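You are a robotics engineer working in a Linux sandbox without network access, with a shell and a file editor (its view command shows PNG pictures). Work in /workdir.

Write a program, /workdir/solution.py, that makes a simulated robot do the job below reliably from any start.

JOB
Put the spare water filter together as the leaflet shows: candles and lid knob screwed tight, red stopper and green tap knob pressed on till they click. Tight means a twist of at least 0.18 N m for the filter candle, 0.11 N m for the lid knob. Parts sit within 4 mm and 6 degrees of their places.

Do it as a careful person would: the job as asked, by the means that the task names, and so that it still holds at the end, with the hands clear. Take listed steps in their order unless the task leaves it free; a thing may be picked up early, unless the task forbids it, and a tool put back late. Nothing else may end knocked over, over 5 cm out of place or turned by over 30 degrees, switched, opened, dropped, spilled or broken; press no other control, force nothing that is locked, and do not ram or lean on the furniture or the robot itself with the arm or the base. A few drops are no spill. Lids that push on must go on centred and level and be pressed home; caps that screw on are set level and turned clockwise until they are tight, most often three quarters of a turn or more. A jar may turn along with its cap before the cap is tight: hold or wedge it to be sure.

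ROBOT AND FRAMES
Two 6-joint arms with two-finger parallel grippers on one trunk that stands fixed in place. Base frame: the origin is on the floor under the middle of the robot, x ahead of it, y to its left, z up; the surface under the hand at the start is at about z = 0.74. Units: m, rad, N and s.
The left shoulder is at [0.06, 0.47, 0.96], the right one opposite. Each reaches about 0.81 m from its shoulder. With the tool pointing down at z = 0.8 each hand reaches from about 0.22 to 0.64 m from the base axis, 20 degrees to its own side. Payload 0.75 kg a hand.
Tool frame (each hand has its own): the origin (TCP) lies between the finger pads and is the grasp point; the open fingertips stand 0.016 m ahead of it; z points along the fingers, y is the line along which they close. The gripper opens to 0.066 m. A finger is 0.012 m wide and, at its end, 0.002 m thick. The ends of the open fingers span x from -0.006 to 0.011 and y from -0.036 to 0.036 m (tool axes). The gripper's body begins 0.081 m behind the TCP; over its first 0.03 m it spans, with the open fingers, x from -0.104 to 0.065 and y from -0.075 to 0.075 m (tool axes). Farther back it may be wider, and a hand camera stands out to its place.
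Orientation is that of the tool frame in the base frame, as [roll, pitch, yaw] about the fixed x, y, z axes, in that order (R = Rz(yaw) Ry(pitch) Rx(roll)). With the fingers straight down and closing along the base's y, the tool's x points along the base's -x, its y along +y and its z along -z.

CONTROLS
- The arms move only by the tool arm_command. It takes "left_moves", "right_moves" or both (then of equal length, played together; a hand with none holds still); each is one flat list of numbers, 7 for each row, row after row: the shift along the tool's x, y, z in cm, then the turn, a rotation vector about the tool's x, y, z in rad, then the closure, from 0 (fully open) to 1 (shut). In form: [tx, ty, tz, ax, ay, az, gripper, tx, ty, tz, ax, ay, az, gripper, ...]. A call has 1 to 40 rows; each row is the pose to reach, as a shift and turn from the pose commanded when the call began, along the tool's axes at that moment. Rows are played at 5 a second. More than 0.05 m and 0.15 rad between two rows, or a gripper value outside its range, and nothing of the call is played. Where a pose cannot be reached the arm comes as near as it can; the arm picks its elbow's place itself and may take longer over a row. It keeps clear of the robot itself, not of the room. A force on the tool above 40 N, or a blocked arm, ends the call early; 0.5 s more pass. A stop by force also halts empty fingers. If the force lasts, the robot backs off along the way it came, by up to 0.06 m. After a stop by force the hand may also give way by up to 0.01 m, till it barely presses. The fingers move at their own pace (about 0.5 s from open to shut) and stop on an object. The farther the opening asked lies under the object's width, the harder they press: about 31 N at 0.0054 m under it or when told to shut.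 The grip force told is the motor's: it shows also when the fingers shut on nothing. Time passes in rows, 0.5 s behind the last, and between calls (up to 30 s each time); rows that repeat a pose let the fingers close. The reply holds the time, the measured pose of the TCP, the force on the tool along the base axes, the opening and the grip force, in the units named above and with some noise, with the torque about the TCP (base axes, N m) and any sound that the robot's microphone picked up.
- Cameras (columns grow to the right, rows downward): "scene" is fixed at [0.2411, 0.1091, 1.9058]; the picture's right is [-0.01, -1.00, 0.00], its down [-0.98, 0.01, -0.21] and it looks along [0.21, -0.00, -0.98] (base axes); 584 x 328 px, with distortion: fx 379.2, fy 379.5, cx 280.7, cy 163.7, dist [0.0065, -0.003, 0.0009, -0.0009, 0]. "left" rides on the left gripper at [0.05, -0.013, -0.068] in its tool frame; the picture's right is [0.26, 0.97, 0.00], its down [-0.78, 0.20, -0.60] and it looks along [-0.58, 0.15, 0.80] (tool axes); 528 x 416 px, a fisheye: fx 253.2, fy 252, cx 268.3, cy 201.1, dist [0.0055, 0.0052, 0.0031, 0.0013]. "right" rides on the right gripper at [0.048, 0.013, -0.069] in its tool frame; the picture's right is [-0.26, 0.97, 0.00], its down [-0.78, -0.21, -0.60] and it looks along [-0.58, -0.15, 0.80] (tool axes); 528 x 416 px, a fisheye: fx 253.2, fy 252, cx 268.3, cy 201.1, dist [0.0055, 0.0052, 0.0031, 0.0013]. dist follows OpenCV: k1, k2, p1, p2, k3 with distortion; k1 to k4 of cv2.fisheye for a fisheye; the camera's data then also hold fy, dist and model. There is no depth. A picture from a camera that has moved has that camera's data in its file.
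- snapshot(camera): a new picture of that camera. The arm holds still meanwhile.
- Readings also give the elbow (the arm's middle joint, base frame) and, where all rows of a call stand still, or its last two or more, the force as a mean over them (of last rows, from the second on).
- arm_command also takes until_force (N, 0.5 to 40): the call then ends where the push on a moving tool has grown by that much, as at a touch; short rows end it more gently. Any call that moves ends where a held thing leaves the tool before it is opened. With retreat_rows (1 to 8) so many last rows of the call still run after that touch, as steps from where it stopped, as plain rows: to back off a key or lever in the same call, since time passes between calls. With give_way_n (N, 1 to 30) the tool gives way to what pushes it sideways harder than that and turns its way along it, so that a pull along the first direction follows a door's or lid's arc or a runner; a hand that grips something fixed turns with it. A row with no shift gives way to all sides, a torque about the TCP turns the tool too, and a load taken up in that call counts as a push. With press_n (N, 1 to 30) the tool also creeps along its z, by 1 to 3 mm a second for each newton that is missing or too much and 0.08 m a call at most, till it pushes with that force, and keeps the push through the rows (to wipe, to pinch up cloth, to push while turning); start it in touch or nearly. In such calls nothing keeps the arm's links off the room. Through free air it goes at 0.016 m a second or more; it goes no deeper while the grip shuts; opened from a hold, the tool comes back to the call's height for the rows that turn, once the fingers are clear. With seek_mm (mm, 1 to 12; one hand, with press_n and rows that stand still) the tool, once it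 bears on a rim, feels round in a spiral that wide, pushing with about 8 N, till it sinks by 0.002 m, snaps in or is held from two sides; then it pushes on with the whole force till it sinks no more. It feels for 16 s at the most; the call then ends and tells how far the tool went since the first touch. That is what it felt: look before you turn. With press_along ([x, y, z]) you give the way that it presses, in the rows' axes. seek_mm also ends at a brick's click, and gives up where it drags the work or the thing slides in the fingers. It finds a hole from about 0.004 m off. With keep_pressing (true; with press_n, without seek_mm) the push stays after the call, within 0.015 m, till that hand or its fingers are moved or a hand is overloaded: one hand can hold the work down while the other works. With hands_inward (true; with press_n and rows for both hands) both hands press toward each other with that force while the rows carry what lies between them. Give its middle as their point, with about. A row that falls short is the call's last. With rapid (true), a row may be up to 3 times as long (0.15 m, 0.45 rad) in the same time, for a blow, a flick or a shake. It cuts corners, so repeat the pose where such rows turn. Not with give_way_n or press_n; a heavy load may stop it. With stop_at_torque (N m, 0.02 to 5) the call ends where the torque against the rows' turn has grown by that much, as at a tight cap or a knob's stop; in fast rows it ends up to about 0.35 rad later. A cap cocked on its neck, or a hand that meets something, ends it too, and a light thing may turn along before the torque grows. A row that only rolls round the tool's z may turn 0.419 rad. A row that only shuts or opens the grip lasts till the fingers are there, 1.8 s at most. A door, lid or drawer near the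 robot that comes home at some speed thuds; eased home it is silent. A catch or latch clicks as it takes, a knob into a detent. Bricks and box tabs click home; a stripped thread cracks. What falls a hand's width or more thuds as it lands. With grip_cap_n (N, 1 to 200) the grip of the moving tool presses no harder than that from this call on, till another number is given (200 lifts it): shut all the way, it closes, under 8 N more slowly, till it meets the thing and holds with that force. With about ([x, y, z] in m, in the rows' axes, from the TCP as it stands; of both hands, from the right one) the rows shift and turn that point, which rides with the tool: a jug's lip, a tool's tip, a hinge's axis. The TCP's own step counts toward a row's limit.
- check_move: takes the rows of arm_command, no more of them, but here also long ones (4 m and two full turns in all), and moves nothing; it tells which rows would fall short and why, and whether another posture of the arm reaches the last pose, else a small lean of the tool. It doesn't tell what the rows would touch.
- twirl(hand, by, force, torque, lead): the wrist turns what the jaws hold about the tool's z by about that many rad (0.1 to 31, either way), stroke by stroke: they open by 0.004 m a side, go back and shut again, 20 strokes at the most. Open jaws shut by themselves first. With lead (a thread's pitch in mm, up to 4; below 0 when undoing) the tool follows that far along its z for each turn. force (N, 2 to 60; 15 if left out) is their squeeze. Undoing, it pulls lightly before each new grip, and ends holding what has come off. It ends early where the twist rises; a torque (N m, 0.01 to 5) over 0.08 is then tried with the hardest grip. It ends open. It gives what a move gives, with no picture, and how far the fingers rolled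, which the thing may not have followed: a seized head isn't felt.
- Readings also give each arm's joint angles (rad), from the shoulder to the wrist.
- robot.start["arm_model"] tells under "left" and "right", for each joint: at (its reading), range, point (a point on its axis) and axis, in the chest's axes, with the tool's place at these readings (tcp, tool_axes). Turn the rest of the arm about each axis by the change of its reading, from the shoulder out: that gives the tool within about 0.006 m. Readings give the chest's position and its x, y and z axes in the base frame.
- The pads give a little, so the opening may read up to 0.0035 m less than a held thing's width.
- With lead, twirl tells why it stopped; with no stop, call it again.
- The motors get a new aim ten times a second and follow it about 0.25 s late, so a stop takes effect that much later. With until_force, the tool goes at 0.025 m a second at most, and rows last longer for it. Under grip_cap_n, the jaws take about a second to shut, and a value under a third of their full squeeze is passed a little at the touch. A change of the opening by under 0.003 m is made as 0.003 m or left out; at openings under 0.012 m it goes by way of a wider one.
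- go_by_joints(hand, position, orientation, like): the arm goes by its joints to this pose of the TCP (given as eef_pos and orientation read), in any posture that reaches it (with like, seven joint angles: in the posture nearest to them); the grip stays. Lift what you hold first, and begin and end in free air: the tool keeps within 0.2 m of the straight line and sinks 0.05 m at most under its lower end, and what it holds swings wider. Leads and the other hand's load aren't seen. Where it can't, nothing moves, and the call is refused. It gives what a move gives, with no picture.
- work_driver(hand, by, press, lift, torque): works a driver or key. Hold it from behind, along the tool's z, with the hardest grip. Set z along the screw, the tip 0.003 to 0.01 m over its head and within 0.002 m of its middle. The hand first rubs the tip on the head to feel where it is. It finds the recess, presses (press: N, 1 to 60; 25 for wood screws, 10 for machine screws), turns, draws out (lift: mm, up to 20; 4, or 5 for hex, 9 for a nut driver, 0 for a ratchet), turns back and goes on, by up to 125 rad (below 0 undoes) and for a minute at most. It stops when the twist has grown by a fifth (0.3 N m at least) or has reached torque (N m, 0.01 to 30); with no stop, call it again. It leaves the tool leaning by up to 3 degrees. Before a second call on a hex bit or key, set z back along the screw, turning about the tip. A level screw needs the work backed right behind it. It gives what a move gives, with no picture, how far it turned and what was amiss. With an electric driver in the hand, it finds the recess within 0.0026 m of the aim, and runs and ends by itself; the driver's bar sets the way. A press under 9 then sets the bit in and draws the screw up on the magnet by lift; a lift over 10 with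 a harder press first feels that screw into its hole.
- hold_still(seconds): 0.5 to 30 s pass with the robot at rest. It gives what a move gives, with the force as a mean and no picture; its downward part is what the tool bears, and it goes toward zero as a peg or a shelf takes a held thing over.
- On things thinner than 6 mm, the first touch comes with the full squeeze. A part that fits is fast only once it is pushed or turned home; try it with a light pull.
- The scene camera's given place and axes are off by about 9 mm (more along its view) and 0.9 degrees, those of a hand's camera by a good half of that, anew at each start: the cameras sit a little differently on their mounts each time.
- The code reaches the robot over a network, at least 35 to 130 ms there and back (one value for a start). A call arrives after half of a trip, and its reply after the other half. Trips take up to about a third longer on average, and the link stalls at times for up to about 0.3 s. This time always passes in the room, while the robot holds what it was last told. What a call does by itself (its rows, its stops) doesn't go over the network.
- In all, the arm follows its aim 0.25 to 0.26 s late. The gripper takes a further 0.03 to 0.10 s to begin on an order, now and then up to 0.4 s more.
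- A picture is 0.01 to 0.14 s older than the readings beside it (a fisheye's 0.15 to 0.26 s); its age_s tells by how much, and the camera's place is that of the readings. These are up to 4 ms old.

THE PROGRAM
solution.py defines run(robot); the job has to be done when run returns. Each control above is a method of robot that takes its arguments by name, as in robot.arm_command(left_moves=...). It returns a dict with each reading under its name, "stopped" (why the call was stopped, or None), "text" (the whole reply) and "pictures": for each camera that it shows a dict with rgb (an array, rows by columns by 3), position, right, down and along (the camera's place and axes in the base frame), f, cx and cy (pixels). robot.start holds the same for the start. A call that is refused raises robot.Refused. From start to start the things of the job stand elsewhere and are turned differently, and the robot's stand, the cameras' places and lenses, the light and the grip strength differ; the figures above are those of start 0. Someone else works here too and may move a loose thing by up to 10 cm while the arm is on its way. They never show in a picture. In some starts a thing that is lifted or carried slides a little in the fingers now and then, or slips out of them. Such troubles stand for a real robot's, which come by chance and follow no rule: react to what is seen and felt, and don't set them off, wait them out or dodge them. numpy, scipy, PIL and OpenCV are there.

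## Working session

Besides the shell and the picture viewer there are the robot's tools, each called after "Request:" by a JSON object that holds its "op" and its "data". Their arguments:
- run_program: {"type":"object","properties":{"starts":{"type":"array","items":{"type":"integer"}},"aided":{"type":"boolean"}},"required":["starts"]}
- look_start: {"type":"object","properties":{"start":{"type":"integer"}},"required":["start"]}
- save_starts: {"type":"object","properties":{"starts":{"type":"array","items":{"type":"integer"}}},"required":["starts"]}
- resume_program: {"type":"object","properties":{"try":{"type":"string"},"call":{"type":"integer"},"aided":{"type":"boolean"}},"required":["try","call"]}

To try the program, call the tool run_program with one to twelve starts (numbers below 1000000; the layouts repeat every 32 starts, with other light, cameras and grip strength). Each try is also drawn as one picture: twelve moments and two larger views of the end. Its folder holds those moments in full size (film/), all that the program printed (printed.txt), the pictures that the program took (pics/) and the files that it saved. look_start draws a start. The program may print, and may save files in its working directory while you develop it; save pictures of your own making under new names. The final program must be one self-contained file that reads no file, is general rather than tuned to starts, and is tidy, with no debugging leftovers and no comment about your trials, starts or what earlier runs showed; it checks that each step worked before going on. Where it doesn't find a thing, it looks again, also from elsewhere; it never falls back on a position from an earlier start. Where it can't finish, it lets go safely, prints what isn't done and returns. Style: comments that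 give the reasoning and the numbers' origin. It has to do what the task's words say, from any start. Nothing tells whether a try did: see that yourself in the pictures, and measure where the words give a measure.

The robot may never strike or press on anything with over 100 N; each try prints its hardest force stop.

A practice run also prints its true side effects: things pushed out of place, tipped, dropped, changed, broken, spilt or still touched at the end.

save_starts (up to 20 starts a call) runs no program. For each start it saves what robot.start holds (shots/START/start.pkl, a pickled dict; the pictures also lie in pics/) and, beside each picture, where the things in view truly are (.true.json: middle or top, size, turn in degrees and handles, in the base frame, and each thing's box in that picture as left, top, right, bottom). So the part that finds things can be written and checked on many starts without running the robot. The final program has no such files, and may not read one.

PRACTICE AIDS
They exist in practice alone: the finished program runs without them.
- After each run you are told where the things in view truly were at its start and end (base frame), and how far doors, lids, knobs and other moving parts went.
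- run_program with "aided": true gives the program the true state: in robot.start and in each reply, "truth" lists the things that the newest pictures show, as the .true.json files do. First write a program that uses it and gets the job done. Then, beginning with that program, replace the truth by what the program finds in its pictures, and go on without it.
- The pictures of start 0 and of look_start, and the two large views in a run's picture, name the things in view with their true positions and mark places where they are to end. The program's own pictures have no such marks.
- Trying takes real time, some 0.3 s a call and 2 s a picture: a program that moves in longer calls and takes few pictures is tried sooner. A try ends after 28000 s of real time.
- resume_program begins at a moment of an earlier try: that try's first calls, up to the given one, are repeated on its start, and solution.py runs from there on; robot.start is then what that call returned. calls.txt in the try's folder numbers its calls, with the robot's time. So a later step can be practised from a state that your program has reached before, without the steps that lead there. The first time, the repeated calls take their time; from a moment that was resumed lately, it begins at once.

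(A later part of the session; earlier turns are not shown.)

```bash
cd /workdir && cat src/g_job.py
```

```text
# ----------------------------------------------------------------------------
# The job
# ----------------------------------------------------------------------------

class Job(Hands):
    site = None

    def one(self, kind):
        return self.things(kind)[0]

    def loose(self, kind):
        """The thing of this kind that is to be fitted next: the nearest to the right arm, as that clears the way."""
        return min((thing for thing in self.things(kind) if not thing.fitted),
                   key=lambda thing: norm(thing.middle - SHOULDER["right"]))

    def carry_out(self, move, seat=None):
        """Make a move; one that leads to `seat` ends with the thing in the hand. The seat's carrier is looked at first,
        and by the same arm, so that this arm's errors cancel."""
        target = move.target
        if target.carrier:
            self.confirm(target.carrier, self.views_of(target.T[:3, 3] + 0.015 * UP, 2, 0.13, [move.arm]))
        self.take(move)
        if target is not seat:
            self.set_down(move.arm, target)

    def bring(self, thing, seat, depth):
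        """Bring a thing over a seat that takes it `depth` deep. Returns its arm, and the seat as turned."""
        for _ in range(8):
            self.carry_out(self.next_move(thing, seat), seat)
            if thing.arm:
                return thing.arm, self.hover(thing.arm, seat, depth)
        raise Mishap(f"the {thing.name} cannot be brought to its place")

    def insert(self, thing, seat, depth):
        arm, seat = self.bring(thing, seat, depth)
        self.feel_in(arm, seat, depth)
        return arm, seat

    def misfit(self, thing, seat):
        """The pose of a thing in its seat's frame, from two looks at it and its carrier."""
        views = self.views_of(apply(thing.T, thing.kind.height * UP), 2)
        self.sighted(seat.carrier, views, JUST_SEEN, span=0)
        self.confirm(thing, views, ASKEW)
        return inv(seat.T) @ thing.T

    def lay_on(self, thing, seat, depth):
        """Fit a part that only rests on its carrier. Caught on the rim, one side of it would stay 8 mm high or more."""
        self.let_go(*self.insert(thing, seat, depth))
        error = self.misfit(thing, seat)
        off = apply(error, thing.kind.middle) - thing.kind.middle
        if max(norm(off[:2]), off[2]) > 3.5 * MM or angle_between(error[:3, 2], UP) * thing.kind.reach > 3 * MM:
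            raise Mishap(f"the {thing.name} sits askew")
        thing.fitted = True

    def snap_on(self, thing, seat, depth, most):
        arm, seat = self.insert(thing, seat, depth)
        self.press(arm, most)
        self.let_go(arm, seat)
        thing.fitted = thing.fast = True

    def screw_on(self, kind, seat, turns, tight):
        """Screw a part on, or go on with one that a mishap left on its thread: pulling that would lift its carrier."""
        begun = [thing for thing in self.things(kind) if thing.fitted and not thing.fast]
        thing = begun[0] if begun else self.loose(kind)
        if thing.fitted:
            arm = self.grasp_in_place(thing).arm
            thing.put(inv(arm.tool) @ thing.T, arm=arm)
            arm.held, thing.hold = thing, HOLDS[kind]
        else:
            # The thread's mouth centres a part from 2 mm off and holds it 3 to 5 mm high; the turns will tell the rest.
            arm, seat = self.bring(thing, seat, 9 * MM)
            if self.land(arm, seat.T, 9 * MM) > 8 * MM:
                raise Mishap(f"the {thing.name} does not find its thread")
        thing.fitted = True
        try:
            # A part that is tight more than half a turn early is cocked, or the hand has met something.
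            thing.fast = self.screw(arm, turns, tight) and thing.turned > 2 * np.pi * (turns - 0.5)
            if not thing.fast:
                self.unscrew(arm, turns)
                thing.fitted = False
                raise Mishap(f"the {thing.name} did not run true on its thread")
        finally:
            if thing.fitted:
                self.let_go(arm, seat)

    # The steps

    def place_crock(self):
        """The crock stands too far out for a hand to point down over it, and is too heavy to lift: it is drawn nearer.
        While its rim is free, this also brings it back if somebody has moved it."""
        crock = self.one(CROCK)
        if self.site is None:
            self.site = self.choose_site(crock)
        for _ in range(20):
            if norm((crock.T[:3, 3] - self.site)[:2]) < (0.025 if crock.fitted else 0.012):
                crock.fitted = True
                return
            hindrances = self.in_the_way(crock, self.site)
            if hindrances:
                thing, takers, allowed = hindrances[0]
                self.carry_out(self.next_move(thing, takers=takers, keep_clear=allowed))
            else:
                self.drag(crock)
        raise Mishap("the crock does not come to the building site")

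    def drag(self, crock):
        move, leg = self.drag_leg(crock, self.site)
        self.grasp(move)
        self.haul(move, crock, shift(*np.outer(leg, np.linspace(0, 1, int(norm(leg) / 0.04) + 2)[1:])))
        self.orient(crock)

    def fit_tap_knob(self):
        self.place_crock()
        # It clicks at about 16 N; from 22 N on, a push on the tap tips the crock.
        self.snap_on(self.loose(TAP_KNOB), Seat(self.one(CROCK), PEG), 7 * MM, most=20)

    def fit_cartridge(self):
        self.place_crock()
        self.lay_on(self.loose(CARTRIDGE), Seat(self.one(CROCK), shift(z=0.022)), 13 * MM)

    def fit_collar(self):
        self.place_crock()
        collar = self.loose(COLLAR)
        self.lay_on(collar, Seat(self.one(CROCK), shift(z=0.112)), 8 * MM)
        collar.offset = shift(*collar.offset[:3, 3])  # it is round, so it can hand the crock's turn on to the chamber

    def fit_chamber(self):
        chamber, collar = self.loose(CHAMBER), self.one(COLLAR)
        if chamber.marks is CHAMBER.marks:
            self.orient(chamber)
        self.lay_on(chamber, Seat(collar, shift(z=0.0097), keyed=True), 10 * MM)
        # One socket is easily taken for the other if the chamber did not stand level, so its turn is found once more.
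        chamber.fitted = False
        self.orient(chamber)
        if angle_between(chamber.T[:3, 0], collar.T[:3, 0]) > 20 * DEG:
            raise Mishap("the upper chamber faces the wrong way")
        chamber.fitted = True

    def off_centre(self, thing):
        """The chamber's or the lid's shift and turn in the crock's frame. All of the filter is fitted to the same
        pictures, so that the arm's errors cancel; those at the tap tell the crock's turn."""
        crock = self.one(CROCK)
        views = self.views_of(apply(crock.T, PEG[:3, 3]), 2)
        self.confirm(crock, views)
        views += self.views_of(apply(thing.T, 0.05 * UP), 2, 0.16)
        self.confirm(thing, views, NEARBY * [1, 1, 1, 1, 1, 3])
        stack = [part for kind in (CROCK, COLLAR, CHAMBER, LID) for part in self.things(kind) if part.fitted]
        adjust(views, dict.fromkeys(stack, NEARBY * [1, 1, 1, 0.1, 0.1, 1]), self.world, (3, 2, 2))
        return untwist(inv(crock.T) @ thing.T) * [1, 1, 0, 0, 0, thing.kind is CHAMBER]

    def square_up(self, kind, handle, slack):
        """The chamber has 3 mm of play on the collar and turns freely, and screwing shifts it. Slide it, or the lid and
        it along with that, to within `slack` of the crock's axis and 3 degrees of the tap's line."""
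        crock, thing = self.one(CROCK), self.one(kind)
        for attempt in range(5):
            error = self.off_centre(thing)
            # A haul is good to 1 mm only, so with each try a little more is put up with.
            if norm(error[:2]) < slack + 0.3 * MM * attempt and abs(error[5]) < (3 + 0.4 * attempt) * DEG:
                return
            move = self.grasp_in_place(self.one(handle))
            axis, back = shift(*thing.T[:3, 3]), -crock.T[:3, :3] @ error[:3]
            shares = np.linspace(0, 1, int(abs(error[5]) / 0.1) + 2)[1:]
            self.haul(move, thing, shift(*np.outer(back, shares)) @ axis @ spin("z", -error[5] * shares) @ inv(axis))
        raise Mishap(f"the {thing.name} does not come into line with the crock")

    def fit_stopper(self):
        # It clicks at about 21 N.
        self.snap_on(self.loose(STOPPER), Seat(self.one(CHAMBER), STOPPER_HOLE @ shift(z=0.0038)), 6 * MM, most=28)

    def fit_seal(self, socket):
        seal = self.loose(SEAL)
        arm, seat = self.insert(seal, Seat(self.one(CHAMBER), socket @ shift(z=0.003)), 7.5 * MM)
        self.let_go(arm, seat)
        views = self.views_of(seal.middle, 2)
        self.sighted(seat.carrier, views, JUST_SEEN, span=0)
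        # Black shows badly in the chamber's shade, so the edges decide; a bare socket's rim gives a third of them.
        self.sighted(seal, views, JUST_SEEN, span=0, least=-1)
        if support(views, seal, self.world) < 0.55:
            raise lost(seal, "the seal does not lie round its socket")
        seal.fitted = True

    def fit_candle(self, socket):
        # The twist reads up to 0.1 N m high, so both screws are made that much tighter than asked.
        self.screw_on(CANDLE, Seat(self.one(CHAMBER), socket @ shift(z=0.004)), turns=3, tight=0.3)

    def fit_lid(self):
        self.lay_on(self.loose(LID), Seat(self.one(CHAMBER), shift(z=0.087)), 8 * MM)

    def fit_lid_knob(self):
        self.screw_on(LID_KNOB, Seat(self.one(LID), shift(z=0.034)), turns=4, tight=0.22)

    def steps(self):
        """The leaflet's steps, in its order."""
        return [("find the parts", self.survey), ("place the crock", self.place_crock),
                ("press the tap knob on", self.fit_tap_knob), ("put the cartridge in", self.fit_cartridge),
                ("put the collar on", self.fit_collar), ("put the upper chamber on", self.fit_chamber),
                ("line the upper chamber up", lambda: self.square_up(CHAMBER, CHAMBER, 4 * MM)),
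                ("press the stopper in", self.fit_stopper),
                ("put the first seal on", lambda: self.fit_seal(SOCKETS[0])),
                ("put the second seal on", lambda: self.fit_seal(SOCKETS[1])),
                ("screw the first candle in", lambda: self.fit_candle(SOCKETS[0])),
                ("screw the second candle in", lambda: self.fit_candle(SOCKETS[1])),
                ("line the upper chamber up again", lambda: self.square_up(CHAMBER, CHAMBER, 1.8 * MM)),
                ("put the lid on", self.fit_lid), ("screw the lid knob on", self.fit_lid_knob),
                ("centre the lid", lambda: self.square_up(LID, LID_KNOB, 2.4 * MM)),
                ("take the hands away", lambda: [self.park(arm) for arm in self.arms])]

    def persist(self, step):
        """Do a step; after a mishap, free the hands and begin it anew."""
        for attempt in range(8):
            try:
                if attempt:
                    self.free_hands()
                if attempt == 3:
                    self.take_stock()
                return step()
            except Mishap as mishap:
                print(f"{mishap}; trying again")
        raise Trouble("it went wrong too often")

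    def give_up(self):
        """Put down what the hands hold and take them away. What finds no proper place is set down right where it is."""
        try:
            self.free_hands()
        except (Mishap, Trouble):
            for arm in self.arms:
                if arm.held:
                    drop = apply(arm.tool @ arm.held.T, arm.held.kind.skin)[:, 2].min() - TABLE
                    arm.glide(shift(z=-drop) @ arm.tool, until_force=12)
                    self.let_go(arm, Seat(None, arm.tool @ arm.held.T))
        for arm in self.arms:
            self.park(arm)


def run(robot):
    job = Job(robot)
    steps = job.steps()
    try:
        while steps:
            job.persist(steps[0][1])
            steps.pop(0)
        print("The filter is put together.")
    except Exception as trouble:  # whatever it is, the hands must not stay on the work
        print(f"Giving up: {trouble}. Not done: {'; '.join(name for name, _ in steps)}.")
        try:
            job.give_up()
        except Exception as more:
            print(f"The hands could not be taken away: {more}.")
```

```bash
cd /workdir && cat src/e_plan.py
```

```text
# ----------------------------------------------------------------------------
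# Planning: grasps, resting places, routes and the building site
# ----------------------------------------------------------------------------

# The gripper's body in the tool frame (rail, motor, camera, wrist), and the middle line of the forearm.
BODY = np.vstack([Block((-28, -75, -105), (28, 75, -78)).skin(12 * MM),
                  Block((-118, -25, -135), (-28, 25, -92)).skin(15 * MM),
                  Block((44, -36, -97), (66, 36, -68)).skin(12 * MM), cylinder(40, -220, -135).skin(18 * MM)])
BODY_CORNERS = BODY[ConvexHull(BODY).vertices]
FOREARM_LINE, FOREARM_RADIUS = np.linspace(0.1, FOREARM, 6)[:, None] * UP, 0.04
# Where the plate under the arms ends, with the margin that the robot keeps from it: toward the table, and upward.
PLATE_FRONT, PLATE_TOP = 0.187, 0.847
FAR = 0.07  # beyond this a gap is simply wide
TIP_ROOM = 1 * MM  # kept between the fingertips and the table
PARK = np.array([-0.1, -0.55, 1.9, 0, 1.75, 0])
TURNS = spin("z", np.arange(0, 360, 15) * DEG)
LEANS = np.r_[0, np.outer([5, 10, 20, 30, 35, 40, 45, 50, 60, 75, 90], [1, -1]).ravel()] * DEG
STACK = Kind("filter", [cylinder(81, 0, 245)])  # the room that the finished filter takes
HOP = 3.0  # the cost of setting a thing down and taking it anew, in units of Arm.strain


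class Hold:
    """How a kind of thing is held, in mm: the point `pad` (tool x, z) goes to this radius and height on the thing,
    which is `width` thick there, and the fingers open by `play` more. The hand may lean about the line of closing;
    when seating, by `lean` degrees at most. That line is level, or slants by `slant` degrees at most. The hand comes
    from the thing's top end, or from its foot if `end` is 180."""

    def __init__(self, radius, height, width, pad, lean=0, play=22, slant=8, end=0):
        self.width, self.slant = width * MM, slant * DEG
        self.seating = abs(LEANS) < (lean + 1) * DEG
        self.opening = min(self.width + play * MM, FULL_OPENING)
        self.release = min(self.width + 10 * MM, FULL_OPENING)
        # The full squeeze comes 5.4 mm under the width, and the pads give by 3.5 mm; under 12 mm the jaws simply shut.
        self.squeeze = self.width - 10 * MM if width > 22 else 0
        sides = shift(y=np.unique([-radius, radius]) * MM, z=height * MM) @ spin("x", end * DEG)
        points = (TURNS[:, None] @ sides).reshape(-1, 4, 4)
        # Tool poses in the thing's frame, by lean and by direction.
        self.grasps = points @ (spin("y", np.pi - LEANS) @ shift(-pad[0] * MM, 0, -pad[1] * MM))[:, None]


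# Parts that are screwed lie on the tool's axis (pad x = 0) and are held without lean, so that the wrist can turn them.
HOLDS = {
    CROCK: Hold(75, 108, 6, (3, 4), lean=45),
    TAP_KNOB: Hold(0, 11, 23, (3, 8), lean=20),
    CARTRIDGE: Hold(0, 62, 44, (3, 5), lean=20),
    COLLAR: Hold(73.5, 14, 14.5, (3, 9), lean=30),
    CHAMBER: Hold(74, 84, 4, (3, 4), lean=30),
    STOPPER: Hold(0, 32, 14, (3, 10), lean=20),
    SEAL: Hold(14, 6, 9, (4.3, 14.5), lean=20, play=14),  # by its wall, so that it stays round
    CANDLE: Hold(0, 66, 34.5, (0, 11)),  # by the fingertips, so that the fingers turn clear of the chamber's rim
    LID: Hold(0, 28, 22.5, (3, 11), lean=30),
    LID_KNOB: Hold(0, 11, 31, (0, 10)),
}
# Shallow holds with little play, which only serve to bring a thing out of a tight or far spot, or off its head.
PINCHES = {
    TAP_KNOB: [Hold(0, height, 23, (4, 14), play=10, slant=31, end=end) for height, end in ((14, 0), (6, 180))],
    CARTRIDGE: [Hold(0, height, 44, (4, 12), play=12, slant=slant, end=end)
                for height, slant, end in ((66, 8, 0), (60, 46, 0), (16, 46, 180))],
    STOPPER: [Hold(0, height, 14, (4, 13), play=10, slant=31, end=end) for height in (21, 28, 36) for end in (0, 180)],
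    SEAL: [Hold(0, 6, 33, (4, 13), play=15)],
    CANDLE: [Hold(0, height, 35, (4, 12), play=12, slant=46, end=end) for height in (14, 40, 66) for end in (0, 180)],
    LID_KNOB: [Hold(0, height, 31, (4, 14), play=12, slant=31, end=end) for height, end in ((15, 0), (7, 180))],
}


def finger_points(opening):
    """Points along the fingers' edges. Touches on the table put the tips 3 mm beyond where the camera sees them end."""
    corners = finger_corners(opening, 3)
    corners[:, 0, :, 2] += 3 * MM
    return corners.reshape(-1, 3)


def hand_points(opening):
    return np.vstack([finger_points(opening), BODY])


def lean_of(T):
    return np.arccos(np.clip(-T[..., 2, 2], -1, 1))


def off_table(T, opening):
    """Tool poses, raised as far as it takes to keep the fingertips off the table."""
    lowest = apply(T, finger_points(opening).reshape(2, -1, 3)[:, :28].reshape(-1, 3))[..., 2].min(-1)
    return shift(z=np.maximum(TABLE + TIP_ROOM - lowest, 0)) @ T


def gaps(points, things):
    """How far each point is from the things and from the robot's plate."""
    flat = points.reshape(-1, 3)
    gap = np.minimum(np.maximum(flat[:, 0] - PLATE_FRONT, flat[:, 2] - PLATE_TOP), FAR)
    for thing in things:
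        offset = flat - thing.middle
        near = np.flatnonzero(np.einsum("ni,ni->n", offset, offset) < (thing.kind.reach + FAR) ** 2)
        if len(near):
            gap[near] = np.minimum(gap[near], thing.distance(flat[near]))
    return gap.reshape(points.shape[:-1])


def arm_gaps(arm, q, riding, things):
    """For each posture the gaps of the points that ride with the tool, and of the forearm; then the lowest height."""
    chain = arm.chain(q + arm.offsets)
    points, forearm = apply(arm.base @ chain[-1], riding), apply(arm.base @ chain[2], FOREARM_LINE)
    to_trunk = np.maximum(norm((points - arm.shoulder)[..., :2]) - 0.1, points[..., 2] - arm.shoulder[2] - 0.05)
    return (np.c_[np.minimum(gaps(points, things), to_trunk), gaps(forearm, things) - FOREARM_RADIUS],
            points[..., 2].min(1) - TABLE)


def reach_cost(arm, T, hold):
    """How good tool poses are for an arm. It must also reach 3 cm higher and keep its body off the table. It had best
    point straight down; a lean of 49 to 58 degrees toward the camera, which then looks over the work, is a last resort.
    """
    cost = np.full(T.shape[:-2], np.inf)
    ok = (abs(T[..., 2, 1]) < np.sin(hold.slant)) & (T[..., 2, 0] > -0.85)
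    ok[ok] = apply(T[ok], BODY_CORNERS)[..., 2].min(-1) > TABLE + 0.008
    T = T[ok]
    cost[ok] = (np.maximum(arm.strain(arm.ik(T)), arm.strain(arm.ik(shift(z=0.03) @ T)))
                + (lean_of(T) / (30 * DEG)) ** 2 + HOP * (T[:, 2, 0] < -0.75))
    return cost


def pose_cost(arm, T, hold, opening, things, slack=0.0):
    """reach_cost, plus a cost for all that comes within 1 cm of the hand, there or on the last 3 cm down. The
    gripper's body is known less exactly than the fingers, so it counts as 5 mm larger."""
    cost = reach_cost(arm, T, hold)
    for height in (0, 0.03):
        ok = np.isfinite(cost)
        if ok.any():
            gap, _ = arm_gaps(arm, arm.ik(shift(z=height) @ T[ok]), hand_points(opening), things)
            gap[:, -len(BODY) - len(FOREARM_LINE):] -= 5 * MM
            crowding = 0.15 * (np.maximum(1 - gap / 0.01, 0) ** 3).sum(1)
            cost[ok] += np.where(gap.min(1) > 0.5 * MM - slack, crowding, np.inf)
    return cost


def room_beside(taken):
    return CELL * cv2.distanceTransform((taken == 0).astype(np.uint8), cv2.DIST_L2, 5)


class Seat:
    """Where a thing belongs: a pose in its carrier's frame (or the base frame). If keyed, its turn matters too."""

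    def __init__(self, carrier, offset, keyed=False):
        self.carrier, self.offset, self.keyed = carrier, offset, keyed

    @property
    def T(self):
        return self.offset if self.carrier is None else self.carrier.T @ self.offset


class Move:
    """One pick and place: the cheapest of a hold's grasps (or of those given), and the seat that it leads to."""

    def __init__(self, thing, arm, hold, costs, target, grasps=None):
        self.thing, self.arm, self.hold, self.target, self.cost = thing, arm, hold, target, costs.min()
        self.grasp = (hold.grasps if grasps is None else grasps)[np.unravel_index(costs.argmin(), costs.shape)]

    @property
    def tool(self):
        return off_table(self.thing.T @ self.grasp, self.hold.opening)

    @property
    def pinched(self):
        """The thing's pose in the tool frame once the pads, closing now, have brought it to their middle."""
        held = inv(self.arm.tool) @ self.thing.T
        return shift(y=-apply(held, self.grasp[:3, 3])[1]) @ held


def cheapest(moves):
    return min((move for move in moves if np.isfinite(move.cost)), key=lambda move: move.cost, default=None)


class Planner:
    def __init__(self, arms):
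        self.arms, self.world, self.table = arms, [], None

    def standing(self, *without):
        return [thing for thing in self.world if thing.arm is None and thing not in without]

    def things(self, kind):
        return [thing for thing in self.world if thing.kind is kind]

    def costs_at(self, arm, thing, hold, T, opening, without=None):
        """pose_cost of each grasp on the thing, were it to lie at T. The table must not keep the pads off the thing."""
        tools = off_table(T @ hold.grasps, opening)
        raised = (tools - T @ hold.grasps)[..., 2, 3]
        cost = pose_cost(arm, tools, hold, opening, self.standing(thing, without) + [Thing(thing.kind, T)])
        return np.where(raised < max(5.5 * MM, hold.width / 5 + MM), cost + (raised / (5 * MM)) ** 2, np.inf)

    def resting_places(self, thing):
        """Seats where a thing can be set down: free spots on the table, and the holder's free holes if it has a stud.
        Spots where it has rested before are left out, so that no plan goes round in a circle."""
        kind, seats = thing.kind, []
        free = room_beside(sum(footprint(apply(other.T, other.kind.skin)) for other in self.standing(thing)))
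        for spot in thing.rested:
            free[norm((CELLS - spot)[..., :2]) < 0.03] = 0
        for rest in kind.rests if thing.lies else kind.rests[:1]:
            rest, upright = shift(*-apply(rest, kind.middle)[:2]) @ rest, rest[2, 2] > 0.9
            size, brink = (kind.radius, -0.01) if upright else (kind.reach, 0.01)
            room = np.minimum(free, self.table - brink) - size
            # 3 cm of room lets the fingers in from any side; the big parts are taken by their tops and need less.
            roomy = (room > (0.012 if kind.big else 0.03)) & (CELLS[..., 0] < 0.62)
            grid = (slice(None, None, 5 if upright else 9),) * 2
            seats += [Seat(None, shift(*cell) @ turn @ rest) for cell in CELLS[grid][roomy[grid]]
                      for turn in TURNS[::24 if upright else 3]]
        for holder in self.things(HOLDER) if kind.stud else []:
            holes = [Seat(holder, hole @ shift(z=-kind.stud)) for hole in HOLDER_HOLES]
            seats += [hole for hole in holes if gaps(hole.T[:3, 3] + np.array([[0, 0, 0.03]]),
                                                     self.standing(thing, holder)).min() > 0.025]
        return seats

    def next_move(self, thing, seat=None, takers=(), keep_clear=None):
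        """The first move on the cheapest way of a thing to its seat.

        One grasp does not always serve: a thing may have to change hands, or be stood up, so it may rest on the way.
        Without a seat, it is to end where one of the takers can take it and the map keep_clear allows it."""
        hold = HOLDS[thing.kind]
        pick = {arm: self.costs_at(arm, thing, hold, thing.T, hold.opening) for arm in self.arms}
        finish = {arm: np.full(hold.grasps.shape[:2], np.inf) for arm in self.arms}
        if seat:
            for arm in self.arms:
                finish[arm][hold.seating] = self.costs_at(arm, thing, hold, seat.T, hold.release)[hold.seating]
            if not np.isfinite(list(finish.values())).any():
                return self.make_room(thing, seat.T, [hold])
        keyed = seat and seat.keyed
        moves = [Move(thing, arm, hold, pick[arm] + (finish[arm] if keyed else finish[arm].min(1)[:, None]), seat)
                 for arm in self.arms]
        if min(move.cost for move in moves) > HOP + 1:
            moves += self.detours(thing, pick, finish, takers, keep_clear)
        return (cheapest(moves) or self.way_out(thing, norm(CELLS - thing.middle) - 0.06)
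                or self.make_room(thing, thing.T, [hold] + PINCHES.get(thing.kind, [])))

    def detours(self, thing, pick, finish, takers, keep_clear):
        """Moves for next_move that lead by way of a resting place. A thing is round, so all that a grasp carries from
        one place to the next is its lean, and the cost from each place on comes out of a few rounds of minima."""
        hold, places = HOLDS[thing.kind], self.resting_places(thing)
        if not places or not np.isfinite(list(pick.values())).any():
            return []
        poses = np.array([place.T for place in places])
        tools = poses[:, None, None] @ hold.grasps[:, ::1 if poses[:, 2, 2].min() < 0.9 else 3]
        detour = norm(poses[:, :2, 3] - thing.middle[:2])[:, None]
        cost = {arm: reach_cost(arm, tools, hold).min(2) + detour for arm in self.arms}
        stay = np.full(len(places), np.inf)
        if takers:
            allowed = keep_clear[cell_of(apply(poses, thing.kind.middle))] > thing.kind.reach + 0.015
            stay[allowed] = np.min([cost[arm][allowed].min(1) for arm in takers], 0)
        checked = np.zeros(len(places), bool)
        while True:
            onward = stay
            for _ in range(3):
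                carried = {arm: np.minimum(finish[arm].min(1), HOP + (cost[arm] + onward[:, None]).min(0))
                           for arm in cost}
                onward = np.min([stay] + [(cost[arm] + carried[arm]).min(1) for arm in cost], 0)
            totals = [HOP + (pick[arm].min(1) + cost[arm]).min(1) + onward for arm in cost]
            side, k = np.unravel_index(np.argmin(totals), np.shape(totals))
            if checked[k] or not np.isfinite(totals[side][k]):
                arm = self.arms[side]
                return [Move(thing, arm, hold, HOP + pick[arm] + cost[arm][k][:, None] + onward[k], places[k])]
            # So far that place was judged by reach alone; now its neighbours count too.
            checked[k] = True
            for arm in cost:
                cost[arm][k] = self.costs_at(arm, thing, hold, poses[k], hold.opening).min(1) + detour[k]
            if np.isfinite(stay[k]):
                stay[k] = min(cost[arm][k].min() for arm in takers)

    def way_out(self, thing, keep_clear):
        """A move, by any hold, to an open place near by where the thing is easy to take and the map keep_clear allows
        it. A thing that has fallen over is stood up if that can be done."""
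        proper, kind = HOLDS[thing.kind], thing.kind
        places = [place for place in self.resting_places(thing)
                  if not place.carrier and keep_clear[cell_of(apply(place.T, kind.middle))] > kind.reach + 0.015]
        if not places:
            return None
        poses = np.array([place.T for place in places])
        tools = poses[:, None, None] @ proper.grasps[np.isin(abs(LEANS), (0, 90 * DEG)), ::3]
        drawback = (np.maximum(1 - gaps(poses[:, :3, 3] + 0.02 * UP, self.standing(thing)) / FAR, 0)
                    + 3 * norm(poses[:, :3, 3] - thing.middle) + 4 * HOP * (poses[:, 2, 2] < 0.9))
        moves = []
        for arm in self.arms:
            ease = reach_cost(arm, tools, proper).min((1, 2)) + drawback
            for hold in [proper] + PINCHES.get(kind, []):
                pick = self.costs_at(arm, thing, hold, thing.T, hold.opening) + (hold is not proper)
                if np.isfinite(pick).any():
                    rough = reach_cost(arm, poses[:, None, None] @ hold.grasps[:, ::3], hold).min(2)
                    for k in np.argsort(ease + (pick.min(1) + rough).min(1))[:8]:
                        put = self.costs_at(arm, thing, hold, poses[k], hold.opening).min(1)
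                        moves.append(Move(thing, arm, hold, pick + put[:, None] + ease[k], places[k]))
        return cheapest(moves)

    def make_room(self, thing, T, holds):
        """A move that takes away what keeps the hands from a thing at T; if no single thing does, the nearest one."""
        spot = apply(T, thing.kind.middle)
        loose = [other for other in self.standing(thing)
                 if other.kind in HOLDS and other.kind is not CROCK and not other.fitted]
        loose.sort(key=lambda other: norm(other.middle - spot) - other.kind.reach)
        for other in loose[:4]:
            best = cheapest(Move(Thing(thing.kind, T), arm, hold,
                                 self.costs_at(arm, thing, hold, T, hold.opening, other), None)
                            for arm in self.arms for hold in holds)
            if best:
                move = self.way_out(other, room_beside(footprint(apply(best.tool, hand_points(best.hold.opening)))))
                if move:
                    return move
        move = loose and norm(loose[0].middle - spot) < 0.15 and self.way_out(loose[0], norm(CELLS - spot) - 0.08)
        if not move:
            raise Trouble(f"no way was found to take the {thing.name} where it has to go")
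        return move

    def seating_turn(self, arm, seat):
        """The seat, turned about its axis as suits the arm and its present hold best, or None if no turn does. The hold
        is a few millimetres off the planned one, so the margins of the plan may be used up here."""
        thing = arm.held
        turns = np.eye(4)[None] if seat.keyed else spin("z", np.arange(0, 360, 5) * DEG)
        tools = seat.T @ turns @ inv(thing.T)
        cost = pose_cost(arm, tools, thing.hold, thing.hold.release, self.standing(), 4 * MM)
        if not np.isfinite(cost.min()):
            return None
        if thing.kind in (CANDLE, LID_KNOB) and seat.carrier and seat.carrier.fitted:
            cost += 0.3 * arm.sign * np.nan_to_num(arm.ik(tools)[:, 5])  # room for a long first stroke of screwing
        return Seat(seat.carrier, seat.offset @ turns[cost.argmin()], seat.keyed)

    def place_aside(self, arm):
        """The nearest resting place that suits the present hold on a thing."""
        thing, places = arm.held, self.resting_places(arm.held)
        poses = np.array([place.T for place in places]).reshape(-1, 1, 4, 4)
        cost = (reach_cost(arm, poses @ TURNS @ inv(thing.T), thing.hold).min(1)
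                + 3 * norm(poses[:, 0, :3, 3] - arm.tool[:3, 3]))
        for k in np.argsort(cost)[:20]:
            if self.seating_turn(arm, places[k]):
                return places[k]
        raise Trouble(f"there is no place to put the {thing.name} down")

    def column(self, arm, T):
        """Postures from T upward in steps of 2.5 cm; where reach runs out, the hand leans away from the shoulder."""
        outward = np.arctan2(*(T[:2, 3] - arm.shoulder[:2])[::-1])
        leans = shift(*T[:3, 3]) @ spin("z", outward) @ spin("y", -np.arange(0, 50, 2.5) * DEG) @ spin("z", -outward)
        q = arm.ik(shift(z=np.arange(0, 0.23, 0.025))[:, None] @ leans @ shift(*-T[:3, 3]) @ T)
        strain = arm.strain(q) + 0.1 * np.arange(len(leans))
        postures = [q[0, 0]]
        for level, costs in zip(q[1:], strain[1:]):
            if not np.isfinite(costs.min()) or abs(level[costs.argmin()] - postures[-1]).max() > 0.6:
                break
            postures.append(level[costs.argmin()])
        return np.array(postures)

    def veering(self, arm, column, riding):
        """A column that steps sideways, 6 mm a level, till it keeps 15 mm from things; it ends where it is blocked."""
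        things, aside = self.standing(), np.zeros(3)
        postures, least = [column[0]], min(arm_gaps(arm, column[:1], riding, things)[0].min(), 2 * MM) - 1.5 * MM
        for level in column[1:]:
            options = aside + np.vstack([np.zeros(3), 6 * MM * circle(8)])
            q = arm.ik(shift(*options.T) @ arm.fk(level))
            reached = np.isfinite(arm.strain(q))
            if not reached.any():
                break
            options, q = options[reached], q[reached]
            gap = arm_gaps(arm, q, riding, things)[0].min(1)
            k = np.argmax(np.minimum(gap, 0.015) - 0.2 * norm(options))
            if gap[k] < least:
                break
            aside = options[k]
            postures.append(q[k])
        return np.array(postures)

    def route(self, arm, goal):
        """A way to the tool pose goal as three lines of postures: up, across and down."""
        things, riding = self.standing(), hand_points(arm.width)
        if arm.held:
            skin = arm.held.kind.skin
            riding = np.vstack([riding, apply(arm.held.T, skin[::len(skin) // 400 + 1])])

        def across(a, b):
            """The cost of a straight line of postures. It keeps 2 cm from things, as the arm trails and sags by about
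            1 cm, and if long stays 11 cm over the table, above all that somebody may have moved unseen."""
            length = norm(np.diff(apply(arm.fk(np.linspace(a, b, 9)), BODY[::40]), axis=0)).max(1).sum()
            gap, height = arm_gaps(arm, np.linspace(a, b, int(length / 0.012) + 2), riding, things)
            need = min(0.02, 0.002 + length / 4)
            if min(gap.min(), height.min()) < need / 3:
                return np.inf
            return length + 50 * max(need - gap.min(), 0) + 10 * max(min(0.11, length / 2) - height.min(), 0)

        up, down = (self.veering(arm, self.column(arm, T), riding) for T in (arm.tool, goal))
        best = (np.inf, 0, 0, [])
        for i, j in sorted(np.ndindex(len(up), len(down)), key=sum):
            if 0.025 * (i + j) + norm(arm.fk(up[i])[:3, 3] - arm.fk(down[j])[:3, 3]) < best[0] - 0.05:
                best = min(best, (0.025 * (i + j) + across(up[i], down[j]), i, j, []))
        if best[0] > 1.2:
            # No good straight line: try by way of a posture that is drawn in and high.
            for share, drawn_in in product((0.5, 0, 1), ((-0.5, 1.6, 0, 1.6), (-0.7, 1.4, 0, 1.7))):
                via = up[-1] + share * (down[-1] - up[-1])
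                via[1:5] = drawn_in
                cost = 0.025 * (len(up) + len(down)) + across(up[-1], via) + across(via, down[-1])
                if cost < best[0]:
                    best = (cost, len(up) - 1, len(down) - 1, [via])
        cost, i, j, via = best
        if not np.isfinite(cost):
            raise Mishap(f"the {arm.side} arm has no free way")
        return up[1:i + 1], np.array(via + [down[j]]), down[:j][::-1]

    def viewpoint(self, place, distance, arms, unlike):
        """An arm and a tool pose that show a place ahead of the fingers, from another side than the views `unlike`."""
        leans = np.concatenate([np.eye(4)[None]] + [TURNS[::2] @ spin("y", a * DEG) for a in (15, 30, 45)])
        axes = (leans[:, None] @ spin("y", np.pi) @ TURNS[::2]).reshape(-1, 4, 4)
        tools = np.concatenate([shift(*place) @ axes @ shift(-0.02, 0, -distance - more) for more in (0, 0.06)])
        options = []
        for arm in arms:
            q, eyes = arm.ik(tools), (tools @ arm.mount)[:, :3, 3]
            cost = (arm.strain(q) + (angle_between(eyes - place, UP) / (30 * DEG)) ** 2 + 8 * norm(eyes - place)
                    + 0.1 * abs(q - arm.q).sum(1) + 0.5 * (abs(arm.q - PARK).max() < 0.1))
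            for view in unlike:
                cost += 4 * np.exp(-(angle_between(eyes - place, view.camera[:3, 3] - place) / (20 * DEG)) ** 2)
            for k in np.argsort(np.nan_to_num(cost, nan=np.inf))[:40]:
                if np.isfinite(cost[k]):
                    gap, height = arm_gaps(arm, q[k][None], hand_points(FULL_OPENING), self.standing())
                    hidden = any(solid.hides(apply(inv(thing.T), place[None]), apply(inv(thing.T), eyes[k]))[0]
                                 for thing in self.standing() if thing.distance(place[None])[0] > 2 * MM
                                 for solid in thing.kind.solids)
                    if min(gap.min(), height[0] - 0.02) > 0.02:
                        options.append((cost[k] + 5 * hidden, arm, tools[k]))
        return min(options, key=lambda option: option[0], default=(0, None, None))[1:]

    def in_the_way(self, crock, site):
        """The things that must move before the crock is drawn to the site, each with the arms that are to take it
        later and a map of where it may go: those on the crock's way, and those that the finished filter would put out
        of reach."""
        room, stack = self.swept(crock, site), [Thing(STACK, shift(*site))]
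        found = []
        for thing in self.standing(crock):
            if thing.kind in HOLDS and not thing.fitted:
                hold = HOLDS[thing.kind]
                # The lid knob needs the right arm, which alone can point down over the site.
                takers = self.arms if thing.kind in (TAP_KNOB, CARTRIDGE, COLLAR, LID) else self.arms[1:]
                tools = off_table(thing.T @ hold.grasps, hold.opening)
                early = thing.kind in (TAP_KNOB, CARTRIDGE, COLLAR, CHAMBER)
                now = min(pose_cost(arm, tools, hold, hold.opening, []).min() for arm in self.arms)
                later = min(pose_cost(arm, tools, hold, hold.opening, [] if early else stack).min() for arm in takers)
                if room[footprint(apply(thing.T, thing.kind.skin)) > 0].min(initial=1) < 0.012 or later > now + 2:
                    aside = np.minimum(room, norm(CELLS - site) - 0.17)
                    found.append((thing, takers, aside * ((CELLS[..., 1] < site[1]) | (len(takers) > 1))))
        # From the right, which frees the middle for handing over.
        return sorted(found, key=lambda entry: entry[0].middle[1])

    def swept(self, crock, site):
        """For each cell, its distance from the ground over which the crock and its tap slide to the site."""
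        taken = 0
        for solids in (crock.kind.solids[:1], TAP):
            skin = apply(crock.T, np.vstack([solid.skin(20 * MM) for solid in solids]))
            taken = taken | footprint(np.vstack([skin, skin + site - crock.T[:3, 3] * [1, 1, 0] - TABLE * UP]))
        return room_beside(taken)

    def choose_site(self, crock):
        """Where to build. A hand that points down reaches 0.55 m at the height of the lid knob, and the sockets lie
        3 cm off the middle, so the site should be within 0.49 m of the right shoulder, and then as near the left one as
        can be."""
        peg = apply(crock.T, PEG[:3, 3]) - crock.T[:3, 3]
        right, left = (norm((CELLS - SHOULDER[side])[..., :2]) for side in ("right", "left"))
        cost = (np.maximum(right - 0.47, 0) / 0.025) ** 2 + (np.maximum(left - 0.57, 0) / 0.05) ** 2
        cost[(self.table < CROCK.radius + 5 * MM) | (CELLS[..., 0] < PLATE_FRONT + max(0.11, 0.045 - peg[0]))] = np.inf
        prints = {thing: footprint(apply(thing.T, thing.kind.skin)) > 0 for thing in self.standing(crock)}
        options = []
        for k in np.argsort(cost[::2, ::2], None)[:150]:
            site, total = CELLS[::2, ::2].reshape(-1, 3)[k], cost[::2, ::2].flat[k]
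            room = self.swept(crock, site)
            for thing, cells in prints.items():
                gap = room[cells].min(initial=1)
                if thing.kind in HOLDS:
                    total += (gap < 0.012) * (3 if thing.kind.big else 1)
                else:
                    total += np.inf if gap < 0.008 else max(0.035 - gap, 0) / 0.01
            options.append((total, k))
        total, k = min(options)
        if not np.isfinite(total):
            raise Trouble("there is no room to build within the arms' reach")
        return CELLS[::2, ::2].reshape(-1, 3)[k]

    def drag_leg(self, crock, site):
        """The grasp (as a move) and the shift that bring the crock farthest toward the site. The grasp is on the
        leading side of the rim, so that the crock trails straight behind it."""
        way, hold = (site - crock.T[:3, 3]) * [1, 1, 0], HOLDS[CROCK]
        leading = hold.grasps[hold.seating]
        leading = leading[(abs(leading[..., 1, 1]) > 0.999) & (leading[..., 1, 3] > 0)]  # those on the +y side
        headings = np.arctan2(way[1], way[0]) - np.pi / 2 + np.array([0, 8, -8]) * DEG
        tools = (shift(*crock.T[:3, 3]) @ spin("z", headings)[:, None] @ leading).reshape(-1, 4, 4)
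        shares, options = np.linspace(0, 1, 11), []
        others = [thing for thing in self.standing() if thing.root is not crock]
        for arm in self.arms:
            cost = np.array([pose_cost(arm, shift(*way * share) @ tools, hold, hold.opening, others)
                             for share in shares])
            cost += np.repeat([0, 0.5, 0.5], len(leading))
            worst = np.maximum.accumulate(cost) + 40 * norm(way) * (1 - shares[:, None]) + HOP * (shares[:, None] < 1)
            leg = way * shares[1 + worst[1:].min(1).argmin()]
            options.append((Move(crock, arm, hold, worst[1:].min(0), None, inv(crock.T) @ tools), leg))
        move, leg = min(options, key=lambda option: option[0].cost)
        if not np.isfinite(move.cost):
            raise Trouble("no arm can draw the crock nearer")
        return move, leg
```

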